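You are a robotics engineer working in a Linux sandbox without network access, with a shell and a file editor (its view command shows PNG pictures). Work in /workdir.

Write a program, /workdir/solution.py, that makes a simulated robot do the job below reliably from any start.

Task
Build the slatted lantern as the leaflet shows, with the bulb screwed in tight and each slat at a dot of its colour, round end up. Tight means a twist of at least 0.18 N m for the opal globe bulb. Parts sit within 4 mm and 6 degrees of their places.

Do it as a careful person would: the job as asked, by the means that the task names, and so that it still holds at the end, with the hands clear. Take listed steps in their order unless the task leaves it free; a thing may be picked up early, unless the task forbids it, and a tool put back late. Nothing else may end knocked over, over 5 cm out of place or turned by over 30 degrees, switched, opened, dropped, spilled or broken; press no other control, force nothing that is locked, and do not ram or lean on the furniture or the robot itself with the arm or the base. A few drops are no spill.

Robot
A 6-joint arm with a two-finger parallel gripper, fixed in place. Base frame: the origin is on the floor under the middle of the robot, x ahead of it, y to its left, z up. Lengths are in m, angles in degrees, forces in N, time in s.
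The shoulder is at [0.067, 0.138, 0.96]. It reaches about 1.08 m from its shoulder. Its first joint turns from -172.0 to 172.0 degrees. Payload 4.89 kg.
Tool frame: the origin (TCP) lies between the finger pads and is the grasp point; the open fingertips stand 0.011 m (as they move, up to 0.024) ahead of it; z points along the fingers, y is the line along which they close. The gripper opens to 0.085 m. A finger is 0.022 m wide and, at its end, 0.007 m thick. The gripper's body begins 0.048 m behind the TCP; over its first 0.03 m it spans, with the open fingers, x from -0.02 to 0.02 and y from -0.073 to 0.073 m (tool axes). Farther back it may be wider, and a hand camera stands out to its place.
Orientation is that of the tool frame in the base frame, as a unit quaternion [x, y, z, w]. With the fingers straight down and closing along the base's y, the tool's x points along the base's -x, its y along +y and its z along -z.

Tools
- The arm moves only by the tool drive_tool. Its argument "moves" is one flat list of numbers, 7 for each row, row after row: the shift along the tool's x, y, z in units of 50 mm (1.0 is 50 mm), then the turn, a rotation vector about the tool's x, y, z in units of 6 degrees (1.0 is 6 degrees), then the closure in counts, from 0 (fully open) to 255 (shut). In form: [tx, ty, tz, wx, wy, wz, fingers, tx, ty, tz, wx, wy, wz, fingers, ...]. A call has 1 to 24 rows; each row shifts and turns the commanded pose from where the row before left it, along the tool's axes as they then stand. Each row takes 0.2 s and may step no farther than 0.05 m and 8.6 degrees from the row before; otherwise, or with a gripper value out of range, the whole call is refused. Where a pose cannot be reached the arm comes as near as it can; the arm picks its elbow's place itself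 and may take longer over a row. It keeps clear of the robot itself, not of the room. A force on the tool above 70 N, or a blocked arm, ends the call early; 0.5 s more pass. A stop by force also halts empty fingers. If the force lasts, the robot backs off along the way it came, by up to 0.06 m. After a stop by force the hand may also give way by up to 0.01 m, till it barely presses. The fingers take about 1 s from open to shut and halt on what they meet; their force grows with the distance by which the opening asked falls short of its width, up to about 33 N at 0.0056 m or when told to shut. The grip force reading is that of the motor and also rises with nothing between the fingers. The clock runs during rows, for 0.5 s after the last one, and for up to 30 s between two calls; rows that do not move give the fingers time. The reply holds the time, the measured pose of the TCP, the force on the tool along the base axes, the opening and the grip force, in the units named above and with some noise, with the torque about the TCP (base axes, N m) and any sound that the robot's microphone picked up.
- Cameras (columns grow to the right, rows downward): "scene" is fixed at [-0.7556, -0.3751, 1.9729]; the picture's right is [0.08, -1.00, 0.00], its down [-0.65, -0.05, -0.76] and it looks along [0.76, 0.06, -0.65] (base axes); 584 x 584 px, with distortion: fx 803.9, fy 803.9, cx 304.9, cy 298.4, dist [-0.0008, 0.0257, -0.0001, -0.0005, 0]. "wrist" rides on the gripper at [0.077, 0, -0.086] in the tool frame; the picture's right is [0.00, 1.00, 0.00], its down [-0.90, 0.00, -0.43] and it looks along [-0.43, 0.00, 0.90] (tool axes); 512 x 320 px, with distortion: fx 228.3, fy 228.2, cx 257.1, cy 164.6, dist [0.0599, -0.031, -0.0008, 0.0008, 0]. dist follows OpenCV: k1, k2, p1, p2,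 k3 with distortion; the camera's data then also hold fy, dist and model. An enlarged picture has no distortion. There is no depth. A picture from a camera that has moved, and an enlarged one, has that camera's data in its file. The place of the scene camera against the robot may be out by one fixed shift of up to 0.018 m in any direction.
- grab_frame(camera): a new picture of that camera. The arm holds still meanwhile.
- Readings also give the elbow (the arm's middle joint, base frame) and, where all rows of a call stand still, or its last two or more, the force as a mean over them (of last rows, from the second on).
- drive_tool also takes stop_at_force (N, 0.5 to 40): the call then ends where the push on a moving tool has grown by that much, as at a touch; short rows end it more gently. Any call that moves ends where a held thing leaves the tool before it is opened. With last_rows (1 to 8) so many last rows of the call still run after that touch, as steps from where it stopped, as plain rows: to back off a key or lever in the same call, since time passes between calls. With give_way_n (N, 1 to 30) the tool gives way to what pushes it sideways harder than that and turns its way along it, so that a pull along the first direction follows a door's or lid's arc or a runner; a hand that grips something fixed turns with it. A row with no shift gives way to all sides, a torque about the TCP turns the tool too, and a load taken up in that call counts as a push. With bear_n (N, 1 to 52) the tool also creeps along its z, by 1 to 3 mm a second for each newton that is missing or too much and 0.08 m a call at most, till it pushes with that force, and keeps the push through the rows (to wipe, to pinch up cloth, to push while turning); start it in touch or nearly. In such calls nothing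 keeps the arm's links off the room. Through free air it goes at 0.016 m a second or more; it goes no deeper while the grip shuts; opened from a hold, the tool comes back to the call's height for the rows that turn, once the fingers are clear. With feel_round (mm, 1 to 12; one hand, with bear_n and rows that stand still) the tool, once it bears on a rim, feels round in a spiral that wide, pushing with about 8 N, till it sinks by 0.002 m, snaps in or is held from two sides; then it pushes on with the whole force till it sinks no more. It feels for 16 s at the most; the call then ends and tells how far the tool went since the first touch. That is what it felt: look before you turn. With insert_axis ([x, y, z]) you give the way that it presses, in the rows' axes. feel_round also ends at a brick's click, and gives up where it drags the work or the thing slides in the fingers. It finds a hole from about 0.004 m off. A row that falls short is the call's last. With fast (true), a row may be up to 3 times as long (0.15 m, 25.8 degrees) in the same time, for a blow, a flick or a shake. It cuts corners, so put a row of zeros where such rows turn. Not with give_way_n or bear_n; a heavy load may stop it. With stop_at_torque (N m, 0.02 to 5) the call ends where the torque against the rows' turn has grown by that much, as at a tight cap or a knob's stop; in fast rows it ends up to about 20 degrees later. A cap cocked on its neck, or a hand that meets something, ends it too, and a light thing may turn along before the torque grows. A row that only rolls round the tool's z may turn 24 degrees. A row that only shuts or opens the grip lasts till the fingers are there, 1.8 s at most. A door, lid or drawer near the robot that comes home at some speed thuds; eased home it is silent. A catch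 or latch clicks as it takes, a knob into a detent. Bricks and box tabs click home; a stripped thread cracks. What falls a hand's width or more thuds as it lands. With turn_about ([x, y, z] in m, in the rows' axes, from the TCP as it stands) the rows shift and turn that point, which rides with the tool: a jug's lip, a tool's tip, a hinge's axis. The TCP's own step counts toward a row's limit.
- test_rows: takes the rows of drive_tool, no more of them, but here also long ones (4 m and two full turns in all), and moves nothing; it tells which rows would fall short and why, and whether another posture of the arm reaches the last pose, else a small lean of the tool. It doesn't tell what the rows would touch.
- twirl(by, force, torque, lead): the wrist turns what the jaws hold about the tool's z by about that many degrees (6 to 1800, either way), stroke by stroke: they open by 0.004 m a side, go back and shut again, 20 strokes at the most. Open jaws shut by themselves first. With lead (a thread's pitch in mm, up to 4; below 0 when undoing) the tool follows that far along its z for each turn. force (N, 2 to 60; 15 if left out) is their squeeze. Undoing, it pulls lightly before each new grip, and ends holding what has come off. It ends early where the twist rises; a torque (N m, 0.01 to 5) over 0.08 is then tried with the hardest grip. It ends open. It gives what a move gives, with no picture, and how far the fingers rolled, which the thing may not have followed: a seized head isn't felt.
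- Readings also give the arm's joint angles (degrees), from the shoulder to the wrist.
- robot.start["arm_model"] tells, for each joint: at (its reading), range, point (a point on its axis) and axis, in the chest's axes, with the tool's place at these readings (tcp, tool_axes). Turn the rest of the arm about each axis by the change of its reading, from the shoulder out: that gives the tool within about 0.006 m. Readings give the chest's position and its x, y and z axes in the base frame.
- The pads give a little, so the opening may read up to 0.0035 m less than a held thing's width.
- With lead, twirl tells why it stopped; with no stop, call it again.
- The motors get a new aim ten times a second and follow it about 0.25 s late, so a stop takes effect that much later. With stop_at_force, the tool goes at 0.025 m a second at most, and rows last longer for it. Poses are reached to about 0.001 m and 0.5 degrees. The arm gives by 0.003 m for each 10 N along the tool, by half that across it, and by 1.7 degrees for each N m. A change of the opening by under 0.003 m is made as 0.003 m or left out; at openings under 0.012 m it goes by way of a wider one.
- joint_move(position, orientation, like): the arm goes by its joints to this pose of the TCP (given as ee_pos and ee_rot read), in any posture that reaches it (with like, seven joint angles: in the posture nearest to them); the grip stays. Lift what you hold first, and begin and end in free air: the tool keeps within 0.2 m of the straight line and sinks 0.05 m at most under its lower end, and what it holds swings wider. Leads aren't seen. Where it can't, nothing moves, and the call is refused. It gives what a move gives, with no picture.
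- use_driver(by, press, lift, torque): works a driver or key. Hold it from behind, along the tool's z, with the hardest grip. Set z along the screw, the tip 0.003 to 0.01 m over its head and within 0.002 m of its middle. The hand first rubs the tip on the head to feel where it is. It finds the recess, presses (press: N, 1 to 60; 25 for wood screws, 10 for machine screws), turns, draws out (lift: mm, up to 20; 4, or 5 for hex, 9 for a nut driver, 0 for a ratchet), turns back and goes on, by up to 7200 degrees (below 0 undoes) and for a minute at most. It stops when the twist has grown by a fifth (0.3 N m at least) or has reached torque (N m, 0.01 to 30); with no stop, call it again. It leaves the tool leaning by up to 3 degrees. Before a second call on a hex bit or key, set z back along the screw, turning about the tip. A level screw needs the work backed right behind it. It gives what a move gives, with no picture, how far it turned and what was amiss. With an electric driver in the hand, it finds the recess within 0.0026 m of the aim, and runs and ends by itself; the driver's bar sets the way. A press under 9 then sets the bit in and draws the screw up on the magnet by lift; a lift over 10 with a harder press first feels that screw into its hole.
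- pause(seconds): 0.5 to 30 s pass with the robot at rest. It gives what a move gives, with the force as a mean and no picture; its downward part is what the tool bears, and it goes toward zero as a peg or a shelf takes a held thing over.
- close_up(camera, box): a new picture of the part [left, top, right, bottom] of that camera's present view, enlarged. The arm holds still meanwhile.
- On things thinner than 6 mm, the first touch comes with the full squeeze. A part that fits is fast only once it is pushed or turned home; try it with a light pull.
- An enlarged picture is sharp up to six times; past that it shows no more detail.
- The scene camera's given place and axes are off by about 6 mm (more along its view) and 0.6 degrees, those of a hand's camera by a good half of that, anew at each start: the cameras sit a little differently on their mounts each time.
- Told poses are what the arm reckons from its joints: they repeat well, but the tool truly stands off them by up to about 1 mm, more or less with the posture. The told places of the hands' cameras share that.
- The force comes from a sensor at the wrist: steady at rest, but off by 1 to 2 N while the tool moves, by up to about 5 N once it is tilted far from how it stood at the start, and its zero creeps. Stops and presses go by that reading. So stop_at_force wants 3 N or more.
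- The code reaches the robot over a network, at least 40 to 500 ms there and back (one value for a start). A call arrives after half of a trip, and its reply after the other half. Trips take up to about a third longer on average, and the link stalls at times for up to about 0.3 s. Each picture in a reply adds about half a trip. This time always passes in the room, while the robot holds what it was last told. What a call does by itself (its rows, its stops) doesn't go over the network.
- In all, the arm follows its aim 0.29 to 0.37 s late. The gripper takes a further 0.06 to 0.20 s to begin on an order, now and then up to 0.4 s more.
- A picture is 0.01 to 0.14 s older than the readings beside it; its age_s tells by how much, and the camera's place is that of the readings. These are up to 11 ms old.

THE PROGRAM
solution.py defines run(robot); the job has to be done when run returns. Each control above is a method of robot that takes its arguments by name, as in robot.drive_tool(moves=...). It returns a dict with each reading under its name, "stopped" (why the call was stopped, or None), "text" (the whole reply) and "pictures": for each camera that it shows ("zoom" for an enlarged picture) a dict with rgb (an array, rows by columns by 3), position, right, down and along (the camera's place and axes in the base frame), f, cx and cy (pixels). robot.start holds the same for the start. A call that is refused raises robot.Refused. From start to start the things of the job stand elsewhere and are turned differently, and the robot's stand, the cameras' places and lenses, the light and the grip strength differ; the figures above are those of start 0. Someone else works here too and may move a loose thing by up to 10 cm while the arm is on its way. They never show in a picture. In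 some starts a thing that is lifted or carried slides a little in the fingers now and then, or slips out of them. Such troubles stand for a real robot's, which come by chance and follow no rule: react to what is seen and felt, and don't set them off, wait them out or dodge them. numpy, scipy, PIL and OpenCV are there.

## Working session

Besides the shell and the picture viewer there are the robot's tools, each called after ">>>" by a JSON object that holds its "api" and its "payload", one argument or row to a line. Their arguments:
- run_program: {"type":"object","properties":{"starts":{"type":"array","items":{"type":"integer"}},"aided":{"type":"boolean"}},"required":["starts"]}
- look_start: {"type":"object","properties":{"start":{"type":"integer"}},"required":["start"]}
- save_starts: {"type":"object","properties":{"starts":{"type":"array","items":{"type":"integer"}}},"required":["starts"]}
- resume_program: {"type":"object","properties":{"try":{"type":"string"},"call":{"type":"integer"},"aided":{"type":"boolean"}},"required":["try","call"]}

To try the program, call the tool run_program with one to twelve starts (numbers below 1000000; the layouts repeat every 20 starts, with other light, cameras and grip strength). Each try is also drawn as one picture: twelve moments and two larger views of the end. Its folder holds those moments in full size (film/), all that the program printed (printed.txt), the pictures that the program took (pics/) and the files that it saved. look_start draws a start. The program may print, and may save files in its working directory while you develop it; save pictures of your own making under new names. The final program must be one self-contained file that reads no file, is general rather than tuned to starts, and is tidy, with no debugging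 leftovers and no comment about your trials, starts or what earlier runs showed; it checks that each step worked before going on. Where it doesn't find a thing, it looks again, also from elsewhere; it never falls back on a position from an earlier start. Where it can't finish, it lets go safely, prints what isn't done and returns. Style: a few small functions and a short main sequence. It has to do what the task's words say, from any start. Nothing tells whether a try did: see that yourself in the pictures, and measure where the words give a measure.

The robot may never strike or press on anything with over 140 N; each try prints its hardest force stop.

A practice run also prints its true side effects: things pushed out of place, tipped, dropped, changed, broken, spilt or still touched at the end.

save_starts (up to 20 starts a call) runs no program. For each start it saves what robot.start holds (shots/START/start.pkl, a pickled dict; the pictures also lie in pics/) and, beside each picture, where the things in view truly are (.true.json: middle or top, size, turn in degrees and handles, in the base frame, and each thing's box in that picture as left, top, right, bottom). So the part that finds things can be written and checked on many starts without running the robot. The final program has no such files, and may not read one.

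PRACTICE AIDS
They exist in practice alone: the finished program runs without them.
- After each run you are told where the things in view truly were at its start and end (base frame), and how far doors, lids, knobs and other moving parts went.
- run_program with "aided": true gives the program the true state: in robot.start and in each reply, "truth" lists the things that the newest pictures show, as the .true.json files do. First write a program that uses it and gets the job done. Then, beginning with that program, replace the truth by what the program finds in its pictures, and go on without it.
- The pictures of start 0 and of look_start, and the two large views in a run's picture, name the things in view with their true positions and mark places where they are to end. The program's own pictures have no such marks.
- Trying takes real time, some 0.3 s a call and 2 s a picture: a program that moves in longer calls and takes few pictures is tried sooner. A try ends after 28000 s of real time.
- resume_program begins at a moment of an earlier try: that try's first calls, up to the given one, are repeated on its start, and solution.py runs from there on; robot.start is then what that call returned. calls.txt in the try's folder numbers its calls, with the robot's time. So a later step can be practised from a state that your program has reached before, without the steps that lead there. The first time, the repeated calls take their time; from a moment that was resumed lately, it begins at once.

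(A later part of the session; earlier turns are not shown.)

```bash
cd /workdir; cat dev/p1_view.py dev/p2_hand.py
```

```text
"""Builds the slatted lantern: bulb, diffuser tube, red, plain and blue slats, lid."""
from collections import namedtuple
from itertools import product

import cv2
import numpy as np
from scipy import ndimage
from scipy.optimize import least_squares, minimize
from scipy.sparse.csgraph import dijkstra
from scipy.spatial import KDTree
from scipy.spatial.transform import Rotation

# The kit's measures in metres; heights count from the board.
DECK, DOT_RING, DOT_R, SLOT_RING, SLOT_DEPTH = 0.028, 0.050, 0.0036, 0.042, 0.022
SLAT_L, SLAT_W, SLAT_T, HOLDER_TOP, KNOB_R, KNOB_TOP = 0.150, 0.018, 0.002, 0.022, 0.012, 0.046
SLAT_REACH, TIP_HEIGHT, THREAD_PITCH, BULB_TWIST = 0.140, 0.050, 2.8, 0.25
GRIP_DEPTH, PROP_LENGTH, PUSH = 0.005, 0.095, 0.05
BOARD_AHEAD, BOARD_HALF = -0.010, np.array([0.150, 0.370])
COLOURS = ("red", "plain", "blue")

# A round part is found by a rim of this radius, at one height when it stands ready and at another when fitted.
# Its tint falls from the band's inner radius to the outer one. It is gripped this far over the rim, where it has
# this width, by an opening of squeeze. It goes down by its entry and is pushed till it is within slack of its seat.
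Round = namedtuple("Round", "name radius ready fitted tint band grip width squeeze entry push slack")
BULB = Round("bulb", 0.018, 0.047, 0.091, (0, 0, 1), (0.014, 0.024), 0.005, 0.0337, 0.0283, 0.044, 10, 0.008)
TUBE = Round("tube", 0.026, 0.100, 0.126, (0, 0, -1), (0.0225, 0.027), -0.020, 0.0563, 0.0517, 0.115, 5, 0.024)
LID = Round("lid", 0.0495, 0.017, 0.159, (1, 0, 0), (0.045, 0.055), 0.0315, 0.0238, 0.0, 0.040, 5, 0.003)

# The hand: widest opening, reach of the shut fingertips, and the camera in tool axes.
OPEN, FINGERTIP = 0.085, 0.0235
LENS = np.array([0.077, 0.0, -0.087])
LENS_AXES = np.array([[0.0, 1.0, 0.0], [-0.9025, 0.0, -0.4307], [-0.4307, 0.0, 0.9025]])
UP = np.array([0.0, 0.0, 1.0])

# The wrist's three joints: how far each lies from the one before, counted from the TCP, and their half size.
WRIST_BACK, WRIST_IN, WRIST_RIGHT, WRIST_R = 0.242, 0.100, 0.130, 0.060

# The shut hand's half thickness and half width along its z, and how much of the opening adds to that width.
HAND_Z, HAND_X, HAND_Y, HAND_SPREAD = np.array([
    (-0.300, 0.050, 0.050, 0.0), (-0.140, 0.058, 0.042, 0.0), (-0.095, 0.058, 0.045, 0.0), (-0.070, 0.030, 0.063, 0.15),
    (-0.025, 0.020, 0.031, 0.5), (0.000, 0.012, 0.016, 0.5), (0.015, 0.011, 0.012, 0.5), (FINGERTIP, 0.011, 0.008, 0.5)]).T


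class Trouble(Exception):
    """A step could not be done."""


# ---------------------------------------------------------------- geometry and pictures

def heading(angle):
    """Level unit vector(s) at these angles in radians."""
    angle = np.asarray(angle, float)
    return np.stack([np.cos(angle), np.sin(angle), np.zeros_like(angle)], -1)


def downward(yaw, pitch=0.0, roll=0.0):
    """Fingers down, with the camera looking towards yaw."""
    return Rotation.from_euler("ZYX", [yaw, np.pi + pitch, roll])


def nearest_turn(angle, wanted, period):
    """The angle, give or take whole periods, that lies nearest to the wanted one."""
    return wanted + (angle - wanted + period / 2) % period - period / 2


def level_grid(middle, half, step):
    """Points of a level square round the middle, as rows (y) by columns (x)."""
    x, y = np.meshgrid(*[np.arange(-half, half + step / 2, step)] * 2)
    return np.stack([x, y, np.zeros_like(x)], -1) + middle


class View:
    """A picture with its camera; mount is the camera's offset and turn from its told pose."""

    def __init__(self, picture, mount=np.zeros(6), grey=np.zeros(3)):
        self.picture, self.grey = picture, grey
        self.rgb = picture["rgb"].astype(np.float32)
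        self.told = Rotation.from_matrix(np.array([picture[k] for k in ("right", "down", "along")]).T)
        self.focal = np.array([picture["f"], picture.get("fy", picture["f"])])
        self.centre = np.array([picture["cx"], picture["cy"]])
        self.dist = np.array(picture.get("dist", np.zeros(5)), float)
        self.remount(mount)

    def remount(self, mount):
        self.place = self.picture["position"] + self.told.apply(mount[:3])
        self.axes = (self.told * Rotation.from_rotvec(mount[3:6])).as_matrix()
        return self

    def project(self, points):
        local = (points - self.place) @ self.axes
        x, y = np.moveaxis(np.clip(local[..., :2] / np.maximum(local[..., 2:], 1e-3), -1.6, 1.6), -1, 0)
        k1, k2, p1, p2, k3 = self.dist
        r2 = x * x + y * y
        k = 1 + r2 * (k1 + r2 * (k2 + r2 * k3))
        bent = [x * k + 2 * p1 * x * y + p2 * (r2 + 2 * x * x), y * k + p1 * (r2 + 2 * y * y) + 2 * p2 * x * y]
        return np.stack(bent, -1) * self.focal + self.centre

    def sample(self, points, image=None, border=0.0):
        """Values of the picture, or of a map of it, at a two-dimensional array of points."""
        uv = self.project(points).astype(np.float32)
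        return cv2.remap(self.rgb if image is None else image, uv[..., 0], uv[..., 1], cv2.INTER_LINEAR,
                         borderValue=(border,) * 3)

    def on_level(self, point, z):
        """Where the line of sight through the point meets this height."""
        return self.place + (point - self.place) * (z - self.place[2]) / (point[2] - self.place[2])

    def tints(self):
        """Maps of redness, yellowness and lightness, taken from those of grey."""
        log = np.log(cv2.GaussianBlur(self.rgb, (0, 0), 0.6) + 8)
        return np.dstack([log[..., 0] - log[..., 1], log[..., 1] - log[..., 2], log[..., 2]]) - np.float32(self.grey)

    def shows(self, points, margin=2):
        uv = self.project(points)
        return ((uv > margin) & (uv < np.array(self.rgb.shape[1::-1]) - 1 - margin)).all(-1)

    def unhidden(self, points):
        """Which points lie well inside the hand camera's picture and clear of the fingers."""
        local = (points - self.place) @ self.axes
        return self.shows(points, 16) & (local[..., 1] < 0.18 * local[..., 2])


def fit_circle(view, centre, radius, reach, normal=UP, image=None, rays=36):
    """Fits the sharpest round edge, or the steepest fall of a map, near a circle: centre, radius, misfit."""
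    turn = Rotation.align_vectors([normal], [UP])[0]
    flat = heading(np.arange(rays) * 2 * np.pi / rays)
    spokes, rows = turn.apply(flat), np.arange(rays)
    radii = radius + np.linspace(-reach, reach, 41)
    for _ in range(3):
        profile = view.sample(centre + spokes[:, None] * radii[:, None], image)
        slope = -ndimage.gaussian_filter1d(profile, 2, axis=1, order=1, mode="nearest")
        slope = np.linalg.norm(slope, axis=2) if image is None else slope
        k = slope[:, 1:-1].argmax(1) + 1
        before, peak, after = slope[rows, k - 1], slope[rows, k], slope[rows, k + 1]
        between = np.clip((before - after) / (2 * (before - 2 * peak + after) - 1e-9), -1, 1)
        found = radii[k] + between * reach / 20
        fit = least_squares(lambda p: (flat[:, :2] @ p[:2] + p[2] - found) / reach, [0, 0, radius],
                            loss="cauchy", f_scale=0.05, x_scale=reach)
        centre = centre + turn.apply([fit.x[0], fit.x[1], 0])
    return centre, fit.x[2], np.median(np.abs(fit.fun)) * reach


# ---------------------------------------------------------------- the foot

def ring_points(centre, angle, radius=DOT_RING):
    return centre + radius * heading(angle + np.arange(12) * np.pi / 6)


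def ring_match(view, middle, half, step):
    """The best match of twelve light dots on brown wood in a level square: score, centre, angle."""
    grid = level_grid(middle, half + 0.06, step)
    log = cv2.GaussianBlur(np.log(view.sample(grid, border=128.0) + 12), (0, 0), 0.0013 / step)
    around = np.zeros((2 * int(0.01 / step) + 1,) * 2, np.uint8)
    cv2.circle(around, (len(around) // 2,) * 2, int(round(0.0075 / step)), 1)
    dot = np.clip((log[..., 2] - cv2.dilate(log[..., 2], around)) / 0.2, 0, 1)
    brown = np.clip(cv2.filter2D(log[..., 0] - log[..., 1], -1, around / around.sum()) / 0.25, 0, 1)
    dot = cv2.GaussianBlur(cv2.dilate(dot * brown, np.ones((2 * int(0.002 / step) + 1,) * 2)), (0, 0), 0.0015 / step)
    edge = int(0.056 / step)
    size = len(dot) - 2 * edge
    best = (-np.inf,)
    for angle in np.radians(np.arange(0, 30, 2.0)):
        shifts = np.rint(ring_points(0, angle)[:, :2] / step).astype(int) + edge
        score = sum(dot[y:y + size, x:x + size] for x, y in shifts) / 12
        row, column = np.unravel_index(score.argmax(), score.shape)
        if score[row, column] > best[0]:
            best = score[row, column], grid[row + edge, column + edge], angle
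    return best


def search_ring(view, middle, half, heights, step):
    """Tries the heights along the line of sight through the middle."""
    return max((ring_match(view, view.on_level(middle, z), half, step) for z in heights), key=lambda match: match[0])


def measure_dots(view, centre, angle):
    """Pixels of the twelve dots near their expected places, and which of them were seen well."""
    expected = ring_points(centre, angle)
    fits = [fit_circle(view, dot, DOT_R, 0.002) for dot in expected]
    good = np.array([misfit < 0.00018 and abs(radius - DOT_R) < 0.0004 for _, radius, misfit in fits])
    return view.project(np.array([fit[0] for fit in fits])), good & view.shows(expected, 8)


# ---------------------------------------------------------------- the hand

class Hand:
    """The arm, its gripper and its camera. It keeps count of the commanded pose."""

    def __init__(self, robot):
        self.robot, self.reading = robot, robot.start
        self.aim, self.aim_turn = self.place, self.turn
        self.opening = OPEN
        self.mount, self.grey = np.zeros(6), np.zeros(3)

    place = property(lambda self: np.array(self.reading["ee_pos"], float))
    turn = property(lambda self: Rotation.from_quat(self.reading["ee_rot"]))
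    width = property(lambda self: self.reading["gripper_width"])
    force = property(lambda self: np.array(self.reading["contact_force"], float))

    def take_reading(self, reading, stopped):
        """The arm rests within a small step of its command; a stop moves the command to the arm."""
        self.reading = reading
        if stopped:
            self.aim = self.place
            if "row's line" not in stopped:
                self.aim_turn = self.turn
        self.aim = self.place + np.clip(self.aim - self.place, -0.0009, 0.0009)
        lag = np.clip((self.aim_turn * self.turn.inv()).as_rotvec(), -0.0065, 0.0065)
        self.aim_turn = Rotation.from_rotvec(lag) * self.turn

    def drive(self, rows, **options):
        """Runs rows of shift and turn; returns why they were stopped, or None."""
        closure = float(np.clip(255 * (1 - self.opening / OPEN), 0, 255))
        for first in range(0, len(rows), 24):
            moves = [float(x) for row in rows[first:first + 24] for x in (*row, closure)]
            reading = self.robot.drive_tool(moves=moves, **options)
            stopped = reading["stopped"] or ("out of reach" if "out of reach" in reading["text"] else None)
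            if stopped:
                break
        self.take_reading(reading, stopped)
        return stopped

    def plan(self, places, turn, step, sweep):
        """Rows for straight lines through the places. The turn is made on the longest, never past the wrist's stop."""
        angles = np.array([(r * downward(0).inv()).as_euler("ZYX") for r in (self.aim_turn, turn)])
        angles[:, 0] = nearest_turn(angles[:, 0], np.radians(self.reading["joint angles"][0]), 2 * np.pi)
        legs = np.diff([self.aim, *places], axis=0)
        lengths = np.linalg.norm(legs, axis=1)
        rows, now, before = [], angles[0], self.aim_turn
        for k, leg in enumerate(legs):
            swing = (angles[1] - angles[0]) * (k == lengths.argmax())
            count = int(max(1, np.ceil(lengths[k] / step), np.ceil(np.abs(swing).sum() / np.radians(sweep))))
            for _ in range(count):
                now = now + swing / count
                after = Rotation.from_euler("ZYX", now) * downward(0)
                rows.append([*before.inv().apply(leg / count) / 0.05, *(before.inv() * after).as_rotvec(degrees=True) / 6])
                before = after
        return rows

    def reaches(self, *places, turn):
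        moves = [float(x) for row in self.plan(places, turn, 0.25, 30) for x in (*row, 0)]
        return "every row is in reach" in self.robot.test_rows(moves=moves)["text"]

    def move(self, *places, turn=None, step=0.04, rest=2, **options):
        """Moves through the places; returns why it stopped, or None."""
        turn = self.aim_turn if turn is None else turn
        rows = self.plan(places, turn, step, 8)
        self.aim, self.aim_turn = np.array(places[-1], float), turn
        return self.drive(rows + [[0] * 6] * rest, **options)

    def go(self, *places, **options):
        """A move through free air, which has to arrive."""
        stopped = self.move(*places, **options)
        if not stopped and np.linalg.norm(self.place - places[-1]) > 0.002:
            stopped = self.move(places[-1], **options)
        if stopped or np.linalg.norm(self.place - places[-1]) > 0.004:
            raise Trouble(f"the hand did not arrive ({stopped})")

    def feel(self, place, force, step=0.002):
        """Creeps towards a place; tells whether it touched something on the way."""
        before = self.force
        return bool(self.move(place, step=step, stop_at_force=force)) or np.linalg.norm(self.force - before) > force

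    def at_height(self, z):
        return np.array([*self.aim[:2], z])

    def travel(self, place, turn, height, **options):
        """Up to the height, across, and down to the place."""
        height = max(height, place[2])
        corners = [self.at_height(height)] if self.aim[2] < height - 0.002 else []
        self.go(*corners, np.array([*place[:2], height]), turn=turn, rest=1 if height > place[2] else 3, **options)
        if height > place[2]:
            self.go(place, rest=3, **options)

    def grip(self, opening):
        self.opening = opening
        self.drive([[0] * 6])
        return self.width

    def look(self, point=None, zoom=1):
        """A picture from the hand, enlarged round a point if one is given."""
        if point is None:
            return View(self.robot.grab_frame(camera="wrist")["pictures"]["wrist"], self.mount, self.grey)
        whole = dict(self.robot.start["pictures"]["wrist"], position=self.place + self.turn.apply(LENS))
        whole.update(zip(("right", "down", "along"), self.turn.apply(LENS_AXES)))
        size = np.array(whole["rgb"].shape[1::-1])
        half = size / zoom / 2
        middle = np.clip(View(whole, self.mount).project(point), half, size - half)
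        box = [float(x) for x in (*(middle - half), *(middle + half))]
        return View(self.robot.close_up(camera="wrist", box=box)["pictures"]["zoom"], self.mount, self.grey)


# ---------------------------------------------------------------- finding the foot

class Foot:
    """The middle of the foot's deck, the angle of its first dot and the colours of all dots."""

    def __init__(self, centre, angle):
        self.centre, self.angle = centre, angle
        self.colours, self.facing = None, np.arctan2(centre[1], centre[0])

    board = property(lambda self: self.centre[2] - DECK)

    def point(self, ahead=0.0, left=0.0, height=0.0):
        """A point by its place from the foot and its height over the board."""
        return (self.centre + ahead * heading(self.facing) + left * heading(self.facing + np.pi / 2)
                + (height - DECK) * UP)

    def angle_of(self, slot):
        return self.angle + slot * np.pi / 6

    def slot(self, slot, radius=SLOT_RING):
        """The middle of a slot's mouth, or a point on the same spoke."""
        return self.centre + radius * heading(self.angle_of(slot))


def spot_foot(hand):
    """A rough place of the foot: from the scene camera, else from the hand's camera sweeping round."""
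    for _ in range(2):
        view = View(hand.robot.grab_frame(camera="scene")["pictures"]["scene"])
        middle = view.on_level(view.place + view.axes[:, 2], 0.8)
        score, centre, angle = search_ring(view, middle, 0.5, np.arange(0.6, 1.0, 0.03), 0.002)
        if score > 0.4:
            yield Foot(centre, angle)
        for yaw in np.radians([-40, 0, 40, 0, -40, -80]):
            hand.move(0.5 * heading(yaw) + 1.2 * UP, turn=downward(yaw))
            middle = 0.6 * heading(yaw) + 0.8 * UP
            score, centre, angle = search_ring(hand.look(), middle, 0.35, np.arange(0.6, 1.0, 0.015), 0.002)
            if score > 0.4:
                yield Foot(centre, angle)


def sight_dots(hand, foot, zoom, slack, depth=0.0):
    """Looks at the ring of dots from where the hand is; returns the view, pixels and their quality."""
    view = hand.look(foot.centre, zoom)
    heights = foot.centre[2] + np.arange(-depth, depth + 1e-6, 0.005)
    score, centre, angle = search_ring(view, foot.centre, slack, heights, 0.001)
    pixels, good = measure_dots(view, centre, nearest_turn(angle, foot.angle, np.pi / 6))
    if score < 0.3 or good.sum() < 6:
        raise Trouble("the foot's dots are not to be seen")
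    return view, pixels, good


def adjust(hand, foot, sights, with_mount):
    """Fits the foot's pose, and if asked the camera's mount, to the dots that were sighted."""
    def misfit(p):
        mount = p[4:] if with_mount else hand.mount
        return np.concatenate([(view.remount(mount).project(ring_points(p[:3], p[3])) - pixels)[good].ravel()
                               for view, pixels, good in sights] + [p[4:] / 0.02])

    guess = np.r_[foot.centre, foot.angle, hand.mount if with_mount else []]
    fit = least_squares(misfit, guess, loss="soft_l1", f_scale=0.5, x_scale=0.001)
    if np.median(np.abs(fit.fun)) > 1.0:
        raise Trouble("the views of the foot do not agree")
    foot.centre, foot.angle = fit.x[:3], fit.x[3]
    if with_mount:
        hand.mount = fit.x[4:]


def read_dots(foot, sights):
    """The four bluest dots are blue, the four reddest red, the others plain."""
    patches = ring_points(foot.centre, foot.angle)[:, None] + 0.0015 * heading(np.arange(6))
    log = np.median([np.log(view.sample(patches).mean(1) + 5) for view, _, _ in sights], axis=0)
    colours = np.array(["plain"] * 12)
    colours[np.argsort(log[:, 0] - log[:, 1])[-4:]] = "red"
    colours[np.argsort(log[:, 2] - log[:, 0])[-4:]] = "blue"
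    return list(colours)


def measure_foot(hand, foot):
    """Measures the foot, and with it the hand camera, from several sides."""
    hand.travel(foot.point(height=0.34), downward(foot.facing), foot.board + 0.34)
    adjust(hand, foot, [sight_dots(hand, foot, 2, 0.07, 0.08)], False)
    hand.grey = hand.grey + np.median(hand.look().tints()[:200], axis=(0, 1))
    sights = []
    for yaw, pitch, roll, aside in ((-1.6, 0, 0, 0), (0, 0, 0, 0.14), (0, 0, 0.35, 0), (0, -0.3, 0, 0),
                                    (0, 0, -0.35, 0), (0, 0, 0, -0.14), (1.6, 0, 0, 0)):
        turn = downward(foot.facing + yaw, pitch, roll)
        hand.move(foot.centre - turn.apply([0, aside, 0.2]), turn=turn, rest=4)
        sights.append(sight_dots(hand, foot, 2.6, 0.015, 0.01))
    adjust(hand, foot, sights, True)
    foot.colours = read_dots(foot, sights)
    foot.facing = nearest_turn(foot.angle_of(foot.colours.index("red")), foot.facing, np.pi / 2)


def find_foot(hand):
    for foot in spot_foot(hand):
        try:
            measure_foot(hand, foot)
            return foot
        except Trouble as trouble:
            print("looking for the foot again:", trouble)
    raise Trouble("the lantern's foot was not found")
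```

```bash
cd /workdir; cat dev/p3_find.py
```

```text
# ---------------------------------------------------------------- finding the loose parts

def slat_colours(view):
    """How much each pixel looks like a red, a plain and a blue slat."""
    red, yellow, _ = np.moveaxis(view.tints(), -1, 0)
    hue = np.degrees(np.arctan2(yellow, red))
    off = np.abs((hue[..., None] - np.array([10, 68, -140]) + 180) % 360 - 180)
    strength = (np.hypot(red, yellow)[..., None] - np.array([0.3, 0.12, 0.12])) / np.array([0.25, 0.12, 0.12])
    return (np.clip((np.array([28, 28, 60]) - off) / 8, 0, 1) * np.clip(strength, 0, 1)).astype(np.float32)


def survey(hand, foot, ahead=-0.065):
    """Pictures from along the whole board."""
    lefts = np.array([0.32, 0.18, 0.04, -0.04, -0.18, -0.32])
    views, hand.opening = [], OPEN
    for left in lefts if (hand.place - foot.centre) @ heading(foot.facing + np.pi / 2) > 0 else -lefts:
        hand.move(foot.point(ahead, left, 0.3), turn=downward(foot.facing), rest=3)
        views.append(hand.look())
    return views


def spot_round(views, part, places, step):
    """How well the part's rim stands out at each of the places of a level grid, in all the views."""
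    edge, size = int(0.06 / step), len(places)
    grid = level_grid(places.mean((0, 1)), (size - 1) * step / 2 + edge * step, step)
    total, count = 0, 0
    for view in views:
        flat = view.sample(grid, view.tints() @ np.float32(part.tint))
        seen = view.shows(places, 15)
        for spoke in heading(np.arange(16) * np.pi / 8)[:, :2]:
            (x, y), (u, v) = np.rint(np.outer(part.band, spoke) / step).astype(int) + edge
            total += seen * np.clip((flat[y:y + size, x:x + size] - flat[v:v + size, u:u + size]) / 0.2, -1, 1) / 16
        count += seen
    return cv2.GaussianBlur(total / np.maximum(count, min(2, len(views))), (0, 0), 0.0015 / step)


def locate_round(views, foot, part):
    """The likeliest place of a round part's rim as it stands beside the foot, after its score."""
    places = level_grid(foot.point(height=part.ready), 0.45, 0.0015)
    apart = np.linalg.norm((places - foot.centre)[..., :2], axis=-1) > 0.09
    score = spot_round(views, part, places, 0.0015) * apart
    return score.max(), places.reshape(-1, 3)[score.argmax()]


def measure_round(hand, foot, part, near, slack):
    """Close looks at a round part from two opposite sides: the middle of its rim, or None if it is not there."""
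    centres, slopes = [], []
    for yaw in (-np.pi / 2, np.pi / 2):
        hand.go(near + 0.08 * UP, turn=downward(foot.facing + yaw), rest=3)
        view = hand.look(near, 0.1 / (part.radius + slack))
        places = level_grid(near, slack, 0.001)
        score = spot_round([view], part, places, 0.001)
        centre = places.reshape(-1, 3)[score.argmax()]
        normal = view.place - centre if part is BULB else UP
        centre, radius, misfit = fit_circle(view, centre, part.radius, 0.004, normal, view.tints() @ np.float32(part.tint))
        dbg("round", part.name, score.max(), view.on_level(centre, near[2]) * 1e3, radius * 1e3, misfit * 1e3)
        if score.max() < 0.5 or misfit > 0.0002 + part.radius / 50 or abs(radius / part.radius - 1) > 0.1:
            return None
        centres.append(view.on_level(centre, near[2]))
        slopes.append(view.on_level(centre, near[2] + 1) - centres[-1])
    rise = np.linalg.lstsq((slopes[0] - slopes[1])[:, None], centres[1] - centres[0], rcond=None)[0][0]
    dbg("round", "mean", np.mean(centres, 0) * 1e3, "rise", rise * 1e3)
    return np.mean(centres, 0) + rise * (abs(rise) > 0.006) * np.mean(slopes, 0)


def spot_slats(views, foot):
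    """Likely tops of standing slats as (colour, top), the likeliest first."""
    grid = level_grid(foot.point(height=SLAT_L), 0.42, 0.002)
    total, count = 0, 0
    for view in views:
        colours = slat_colours(view)
        wide = cv2.dilate(colours, np.ones((3, 3)))
        seen = view.shows(grid, 8)[..., None]
        below = np.mean([view.sample(grid - depth * UP, wide) for depth in (0.003, 0.012, 0.024)], axis=0)
        total += seen * np.log(0.15 + below * (1 - 0.8 * view.sample(grid + 0.01 * UP, colours)))
        count += seen
    apart = np.linalg.norm((grid - foot.centre)[..., :2], axis=-1, keepdims=True) > 0.07
    score = cv2.GaussianBlur(np.exp(total / np.maximum(count, 1)) * (count >= 3) * apart, (0, 0), 1.0)
    peaks = np.argwhere((score > 0.6) & (score == ndimage.maximum_filter(score, (15, 15, 1))))
    return [(COLOURS[kind], grid[row, column]) for row, column, kind in sorted(peaks, key=lambda p: -score[tuple(p)])]


def slat_outline(top, yaw, grow):
    """Points along the upper edges and the round end of a standing slat, for each outward shift in grow."""
    radius = SLAT_W / 2 + grow[:, None]
    arc, drop = np.linspace(0, np.pi, 15), np.linspace(0.05, 0.004, 12)
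    across = radius * np.r_[np.ones(12), np.cos(arc), -np.ones(12)]
    up = radius * np.r_[np.zeros(12), np.sin(arc), np.zeros(12)] - np.r_[drop, np.zeros(15), drop[::-1]] - SLAT_W / 2
    return top + across[..., None] * heading(yaw) + up[..., None] * UP


def measure_slat(hand, foot, colour, top):
    """Fits the outline of a standing slat seen from both sides: its top and yaw, or None if it is not there."""
    views = []
    for left in (0.06, -0.06):
        hand.go(top + 0.05 * UP + left * heading(foot.facing + np.pi / 2), turn=downward(foot.facing), rest=3)
        views.append(hand.look(top - 0.02 * UP, 3.5))
    maps = [slat_colours(view)[..., COLOURS.index(colour)].copy() for view in views]

    def contrast(p, band):
        points = slat_outline(top + p[:3] / 1e3, foot.facing + p[3] / 20, SLAT_T / 2 + band * np.linspace(-1, 1, 6))
        values = np.mean([view.sample(points, image) for view, image in zip(views, maps)], axis=(0, 2))
        return values[3:].mean() - values[:3].mean()

    p = min((np.array([x, y, 0.0, 0.0]) for x in range(-8, 9, 2) for y in range(-8, 9, 2)), key=lambda p: contrast(p, 0.004))
    for band in (0.0025, 0.001):
        p = minimize(contrast, p, (band,), "Nelder-Mead", options=dict(initial_simplex=p + 500 * band * np.eye(5, 4))).x
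    dbg("slat", colour, top * 1e3 + p[:3], np.degrees(foot.facing + p[3] / 20), 0.0, -contrast(p, 0.002))
    if -contrast(p, 0.002) > 0.6 and abs(p[2]) < 6:
        return top + p[:3] / 1e3, foot.facing + p[3] / 20


def see_tip(hand, reach):
    """The middle of the held slat's lower end in tool axes, if that end lies at this reach."""
    ahead, aside = hand.turn.apply(np.eye(3)[:2])
    corner = hand.place + hand.turn.apply([SLAT_W / 2, 0, reach])
    view = hand.look(corner, 6)
    along, across = np.arange(-0.027, 0.027, 0.0002), np.arange(-0.009, 0.009, 0.0001)
    tints = view.sample(corner + along[:, None, None] * ahead + across[:, None] * aside, view.tints()) * [1, 1, 0.5]
    root = ndimage.uniform_filter1d(tints[:25].mean(0), 14, axis=0)
    ridge = np.min([np.linalg.norm(root - np.roll(root, side, 0), axis=1) for side in (-32, 32)] + [np.hypot(*root.T[:2])], 0)
    column = ndimage.gaussian_filter1d(ridge, 6).argmax()
    alike = ndimage.uniform_filter(np.exp(-((tints - root[column]) ** 2).sum(-1) / (0.12 + ridge[column] / 5) ** 2), (3, 6))
    lines = across[column] + np.linspace(-0.1, 0.1, 11)[:, None] * (along - along[0])
    runs = np.cumsum((alike * (np.abs(across - lines[..., None]) < 0.0007)).max(-1) - 0.5, axis=1)
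    line, end = np.unravel_index(runs.argmax(), runs.shape)
    if ridge[column] < 0.12 or not 20 < end < len(along) - 5:
        raise Trouble("the slat's lower end is not to be seen")
    weight = np.clip(alike[end - 15:end - 4].mean(0) - 0.3, 1e-6, 0.25) * (np.abs(across - lines[line, end]) < 0.003)
    dbg("tip", reach * 1e3, along[end] * 1e3, weight @ across / weight.sum() * 1e3, ridge[column])
    return np.array([along[end], weight @ across / weight.sum(), reach])


def see_reach(hand, reach):
    """How far the held slat reaches now: a slide in the fingers shifts its end in the picture."""
    try:
        slide = see_tip(hand, reach)[0] * (reach - LENS[2]) / (LENS[0] - SLAT_W / 2)
    except Trouble:
        return reach
    return min(reach + slide * 1.3, SLAT_L + FINGERTIP) if slide > 0.003 else reach


def look_inside(hand, foot):
    """Brings the camera right over the lantern."""
    turn = downward(foot.facing, 0.25)
    hand.travel(foot.point(height=0.31) - turn.apply(LENS), turn, foot.board + 0.2)


def standing_slots(hand, foot, expected):
    """Tells for each slot whether a slat of its dot's colour stands in it. Unless one is expected there, the colour
    has to go all the way down and to end at the slat's top, as it would not for one that lies behind the slot."""
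    look_inside(hand, foot)
    view = hand.look(foot.point(height=SLAT_L), 1.6)
    colours = slat_colours(view)
    heights = np.r_[np.linspace(0.085, 0.13, 10), SLAT_L + 0.012] - SLOT_DEPTH
    shares = np.zeros((12, len(heights)))
    for slot, colour in enumerate(foot.colours):
        across = np.linspace(-0.005, 0.005, 5)[:, None] * heading(foot.angle_of(slot) + np.pi / 2)
        face = foot.slot(slot) + heights[:, None, None] * UP + across
        shares[slot] = view.sample(face, colours)[..., COLOURS.index(colour)].mean(1)
    lower, upper, beyond = shares[:, :6].min(1), shares[:, 6:-1].mean(1), shares[:, -1]
    dbg("standing", upper, lower, beyond)
    return (upper > 0.5) & (expected | (lower > 0.2) & (beyond < 0.5))
```

```bash
cd /workdir; cat dev/p3b_fallen.py
```

```text
# ---------------------------------------------------------------- finding a fallen slat
# A slat's pose is its middle and a turn whose x runs across it, y out of its face and z to its round end.

def lying(way, roll=0.0):
    """The turn of a slat that lies or leans with its round end this way, face up unless it is rolled."""
    return Rotation.from_euler("ZXZ", [np.arctan2(way[1], way[0]) + np.pi / 2, np.arctan2(np.hypot(*way[:2]), way[2]), roll])


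def lower_end(middle, turn):
    return middle[2] - SLAT_L / 2 * abs(turn.apply(UP)[2])


def slat_rim(grow):
    """Points round a slat's outline in its own axes, for each outward shift in grow."""
    radius, half = SLAT_W / 2 + grow[:, None], SLAT_L / 2 + grow[:, None]
    arc, side, end = np.linspace(0, np.pi, 13), np.linspace(-1, 0.85, 20), np.linspace(-1, 1, 9)
    x = radius * np.r_[np.ones(20), -np.ones(20), np.cos(arc), end]
    z = half * np.r_[side, side, np.ones(13), -np.ones(9)] - radius * np.r_[np.zeros(40), 1 - np.sin(arc), np.zeros(9)]
    return np.stack([x, np.zeros_like(x), z], -1)


def fallen_map(view, colour, known):
    """How much each pixel looks like a slat of this colour, leaving out the known bodies. Plain wood may glare."""
    def opened(image, angle):
        return cv2.morphologyEx(image, cv2.MORPH_OPEN, np.ones((int(view.focal[0] * angle) | 1,) * 2))

    image = slat_colours(view)[..., COLOURS.index(colour)].copy()
    if colour == "plain":
        glare = opened(np.clip((view.rgb[..., :2] - np.float32([225, 200])).min(-1) / 20, 0, 1), 0.012)
        image = np.maximum(image, glare)
        image -= opened(image, 0.12)
    for corners in known:
        cv2.fillConvexPoly(image, cv2.convexHull(view.project(corners).astype(np.int32)), 0.0)
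    return image


def spot_fallen(views, maps, foot):
    """Rough poses of streaks of a slat's length that the maps agree on."""
    step, corner = 0.005, np.array([-0.25, -0.45, -0.015])
    axes = np.array([heading(foot.facing), heading(foot.facing + np.pi / 2), UP])
    cells = np.moveaxis(np.mgrid[:100, :180, :34], 0, -1)
    points = (foot.point() + (corner + cells * step) @ axes).reshape(100, -1, 3)
    seen = [view.unhidden(points) for view in views]
    total = sum(shown * view.sample(points, image) for view, image, shown in zip(views, maps, seen))
    volume = (total / (sum(seen) + 3)).reshape(cells.shape[:3])
    volume -= ndimage.uniform_filter(volume, (13, 13, 1))
    likely = cells[volume > 0.25]
    ends = likely[np.random.default_rng(0).integers(len(likely), size=(2, 100000))] if len(likely) else np.zeros((2, 0, 3))
    span = np.linalg.norm(ends[1] - ends[0], axis=1) * step
    ends = ends[:, (span > 0.05) & (span < SLAT_L)]
    middles, ways = ends.mean(0), (ends[1] - ends[0]) / np.linalg.norm(ends[1] - ends[0], axis=1, keepdims=True)
    lines = middles[:, None] + ways[:, None] * np.linspace(-0.5, 0.5, 25)[:, None] * SLAT_L / step
    scores = ndimage.map_coordinates(volume, np.moveaxis(lines, -1, 0), order=1).mean(1)
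    scores[lines[..., 2].min(1) * step > 0.07] = 0
    for _ in range(8):
        if scores.max(initial=0) < 0.15:
            return
        best = scores.argmax()
        dbg("streak", scores[best])
        yield foot.point() + (corner + middles[best] * step) @ axes, lying(ways[best] @ axes)
        scores[np.linalg.norm(np.cross(middles - middles[best], ways[best]), axis=1) < 0.02 / step] = 0


def fit_fallen(views, maps, middle, turn, roll, bands):
    """Fits a slat's outline to the steps in the maps, either end first: how well it fits, its middle and its turn."""
    def posed(p):
        return middle + turn.apply(p[:3] / 1e3), lying(turn.apply([p[3] / 70, p[4] / 70, 1]), roll)

    def contrast(p, band):
        place, rotation = posed(p)
        points = place + slat_rim(SLAT_T / 4 + band * np.linspace(-1, 1, 6)) @ rotation.as_matrix().T
        values = np.array([view.sample(points, image) for view, image in zip(views, maps)])
        steps = (values[:, :3] - values[:, 3:]).mean(1)
        steps = np.tanh(np.linalg.norm(steps, axis=-1) / 0.3) if steps.ndim == 3 else steps
        return -(steps * seen).sum() / max(seen.sum(), 150)

    for band in bands:
        fits = []
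        for turn in (turn, lying(-turn.apply(UP))):
            seen = np.array([view.unhidden(middle + turn.apply(slat_rim(np.zeros(1))[0])) for view in views])
            fit = minimize(contrast, np.zeros(5), (band,), "Nelder-Mead",
                           options=dict(initial_simplex=1000 * band * np.eye(6, 5), xatol=0.05, fatol=0.001))
            fits.append((-fit.fun, *posed(fit.x)))
        dbg("fit", band * 1e3, fits[0][0], fits[1][0])
        score, middle, turn = max(fits, key=lambda fit: fit[0])
    return score, middle, turn


def match_fallen(views, maps, middle, turn, bands):
    """Fits a slat, face up or on edge, by its colour and then by its edges: a score, its middle and its turn."""
    fits = []
    for roll in (0.0, np.pi / 2):
        likeness, *pose = fit_fallen(views, maps, middle, turn, roll, (0.008, 0.004))
        sharpness, *pose = fit_fallen(views, [view.tints() for view in views], *pose, roll, bands)
        fits.append((likeness * sharpness, *pose))
    dbg("rolls", fits[0][0], fits[1][0])
    return max(fits, key=lambda fit: fit[0])


def measure_fallen(hand, foot, stock, colour, middle, turn):
    """A close look at a fallen slat from four sides: a score, its middle and its turn."""
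    views, outward = [], np.arctan2(middle[1], middle[0])
    back = max(0.0, np.hypot(*middle[:2]) - 0.68, (middle - foot.centre) @ heading(foot.facing) - 0.04)
    for ahead, left in np.array([(0.05, 0.0), (-0.04, 0.11), (-0.04, -0.11), (-0.13, 0.0)]) - (back, 0):
        slant = downward(outward, 0.22 + np.arctan2(ahead, foot.board + 0.32 - middle[2]))
        camera = middle * (1 - UP) + ahead * heading(outward) + left * heading(outward + np.pi / 2) + (foot.board + 0.32) * UP
        hand.move(camera - slant.apply(LENS), turn=slant, rest=3)
        views.append(hand.look(middle, 2))
    maps = [fallen_map(view, colour, stock.bodies(colour)) for view in views]
    score, middle, turn = match_fallen(views, maps, middle, turn, (0.002, 0.0015))
    dbg("fallen", colour, score, middle * 1e3, "tilt", np.degrees(np.arccos(turn.apply(UP)[2])), "way", np.degrees(np.arctan2(*turn.apply(UP)[1::-1])), "true", [(t["centre"], t["tilt"]) for t in hand.robot.truth if t["name"] == colour + " slat" and t["tilt"] > 2])
    return score * (-0.022 < lower_end(middle, turn) - foot.board < 0.05), middle, turn


def find_fallen(hand, foot, stock, colour):
    """Searches the table for a fallen slat of this colour: its middle and turn."""
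    views = stock.views + survey(hand, foot, 0.06)
    maps = [fallen_map(view, colour, stock.bodies(colour)) for view in views]
    fits = [match_fallen(views, maps, *rough, (0.003,)) for rough in spot_fallen(views, maps, foot)]
    best = (0.0,)
    for _, *pose in sorted(fits, key=lambda fit: -fit[0]):
        if best[0] < 0.33:
            best = max(best, measure_fallen(hand, foot, stock, colour, *pose), key=lambda fit: fit[0])
    if best[0] < 0.1:
        raise Trouble(f"a {colour} slat is nowhere to be seen")
    return best[1:]


# ---------------------------------------------------------------- what stands where

def patch(middle, yaw, length, width, height):
    """Points on the top of a block, or of a cylinder of that length as its radius if it has no width."""
    x, y = np.meshgrid(*[np.linspace(-half, half, int(half / 0.0015) + 2) for half in (length, width or length)])
    points = middle + x[..., None] * heading(yaw) + y[..., None] * heading(yaw + np.pi / 2) + height * UP
    return points.reshape(-1, 3) if width else points[np.hypot(x, y) < length + 0.001]


class Stock:
    """The slats that stand in the holders and in the lantern, and whatever else is on the board."""

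    def __init__(self, foot):
        self.foot, self.holders, self.stands, self.filled = foot, [], [], np.zeros(12, bool)
        self.views, self.slats, self.lid, self.pushed = [], {}, None, []

    def review(self, hand, anywhere=False):
        """Looks afresh. Unless it may stand anywhere, only a slat right over a known holder counts as standing."""
        self.views = survey(hand, self.foot)
        self.lid = locate_round(self.views, self.foot, LID)[1] * (1 - UP) + self.foot.board * UP
        spotted = [(colour, top) for colour, top in spot_slats(self.views, self.foot) if anywhere or self.over_holder(top)]
        self.slats = {colour: [top for seen, top in spotted if seen == colour][:len(self.empty(colour))] for colour in COLOURS}
        self.holders += [top - SLAT_L * UP for top in self.tops() if not self.over_holder(top)]
        dbg("stock", {colour: len(tops) for colour, tops in self.slats.items()}, len(self.holders))

    def over_holder(self, top, holders=None):
        return any(np.linalg.norm(top - SLAT_L * UP - holder) < 0.011 for holder in holders or self.holders)

    def empty(self, colour):
        return [slot for slot in range(12) if self.foot.colours[slot] == colour and not self.filled[slot]]

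    def tops(self):
        return [top for tops in self.slats.values() for top in tops]

    def on_board(self, point, margin=0.01):
        offset = Rotation.from_euler("z", -self.foot.facing).apply(point - self.foot.point(BOARD_AHEAD))
        return (abs(offset[:2]) < BOARD_HALF - margin).all()

    def standing(self, colour):
        """Top and yaw of every standing slat of this colour."""
        foot = self.foot
        return [(top, foot.facing) for top in self.slats[colour]] + [
            (foot.slot(slot) + (SLAT_L - SLOT_DEPTH) * UP, foot.angle_of(slot) + np.pi / 2)
            for slot in np.flatnonzero(self.filled) if foot.colours[slot] == colour]

    def bodies(self, colour):
        """Corners of the standing things that have this colour."""
        bodies = [np.vstack([patch(top, yaw, 0.011, 0.003, height) for height in (0.002, HOLDER_TOP - SLAT_L)])
                  for top, yaw in self.standing(colour)]
        tube = np.vstack([ring_points(self.foot.point(height=height), 0, 0.03) for height in (DECK, TUBE.fitted)])
        return bodies + [tube] * (colour == "plain")

    def clutter(self):
        """Points on all that the hand has to keep clear of, with a sloping wall for the leaflet behind the board."""
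        foot, ground = self.foot, self.foot.point()
        points = [patch(ground, foot.facing, 0.059, 0.059, 0.011), patch(ground, 0, 0.056, 0, DECK),
                  patch(ground, foot.facing, 0.068, 0.022, 0.011), patch(ground, foot.facing, 0.022, 0.068, 0.011),
                  patch(ground, 0, 0.028, 0, TUBE.fitted),
                  patch(self.lid, 0, LID.radius, 0, LID.ready + 0.003), patch(self.lid, 0, KNOB_R, 0, KNOB_TOP)]
        points += [patch(holder, foot.facing, 0.013, 0.006, HOLDER_TOP) for holder in self.holders]
        points += [patch(stand * (1 - UP), 0, 0.024, 0, foot.board + HOLDER_TOP) for stand in self.stands]
        points += [patch(top, yaw, SLAT_W / 2, SLAT_T / 2, -depth)
                   for colour in COLOURS for top, yaw in self.standing(colour) for depth in np.arange(0, 0.13, 0.004)]
        points += [foot.point(0.17 + 0.75 * height, left, height)
                   for height in np.arange(0, 0.23, 0.01) for left in np.arange(-0.27, 0.4, 0.01)]
        return np.vstack(points)


def free_path(start, goal, posts):
    """The shortest level way that keeps clear of the posts, which are given as place and radius."""
    nodes = np.vstack([start, goal] + [ring_points(post, 0, 1.1 * radius) for post, radius in posts]) * (1 - UP)
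    legs = nodes[None] - nodes[:, None]
    cost = np.linalg.norm(legs, axis=-1) + 0.003
    for post, radius in posts:
        towards = (post * (1 - UP) - nodes)[:, None]
        share = np.clip((towards * legs).sum(-1) / ((legs ** 2).sum(-1) + 1e-12), 0, 1)
        cost += 100 * np.clip(radius - np.linalg.norm(towards - share[..., None] * legs, axis=-1), 0, None)
    following = dijkstra(cost, indices=1, return_predecessors=True)[1]
    path = [following[0]]
    while path[-1] != 1:
        path.append(following[path[-1]])
    return nodes[path] + start[2] * UP
```

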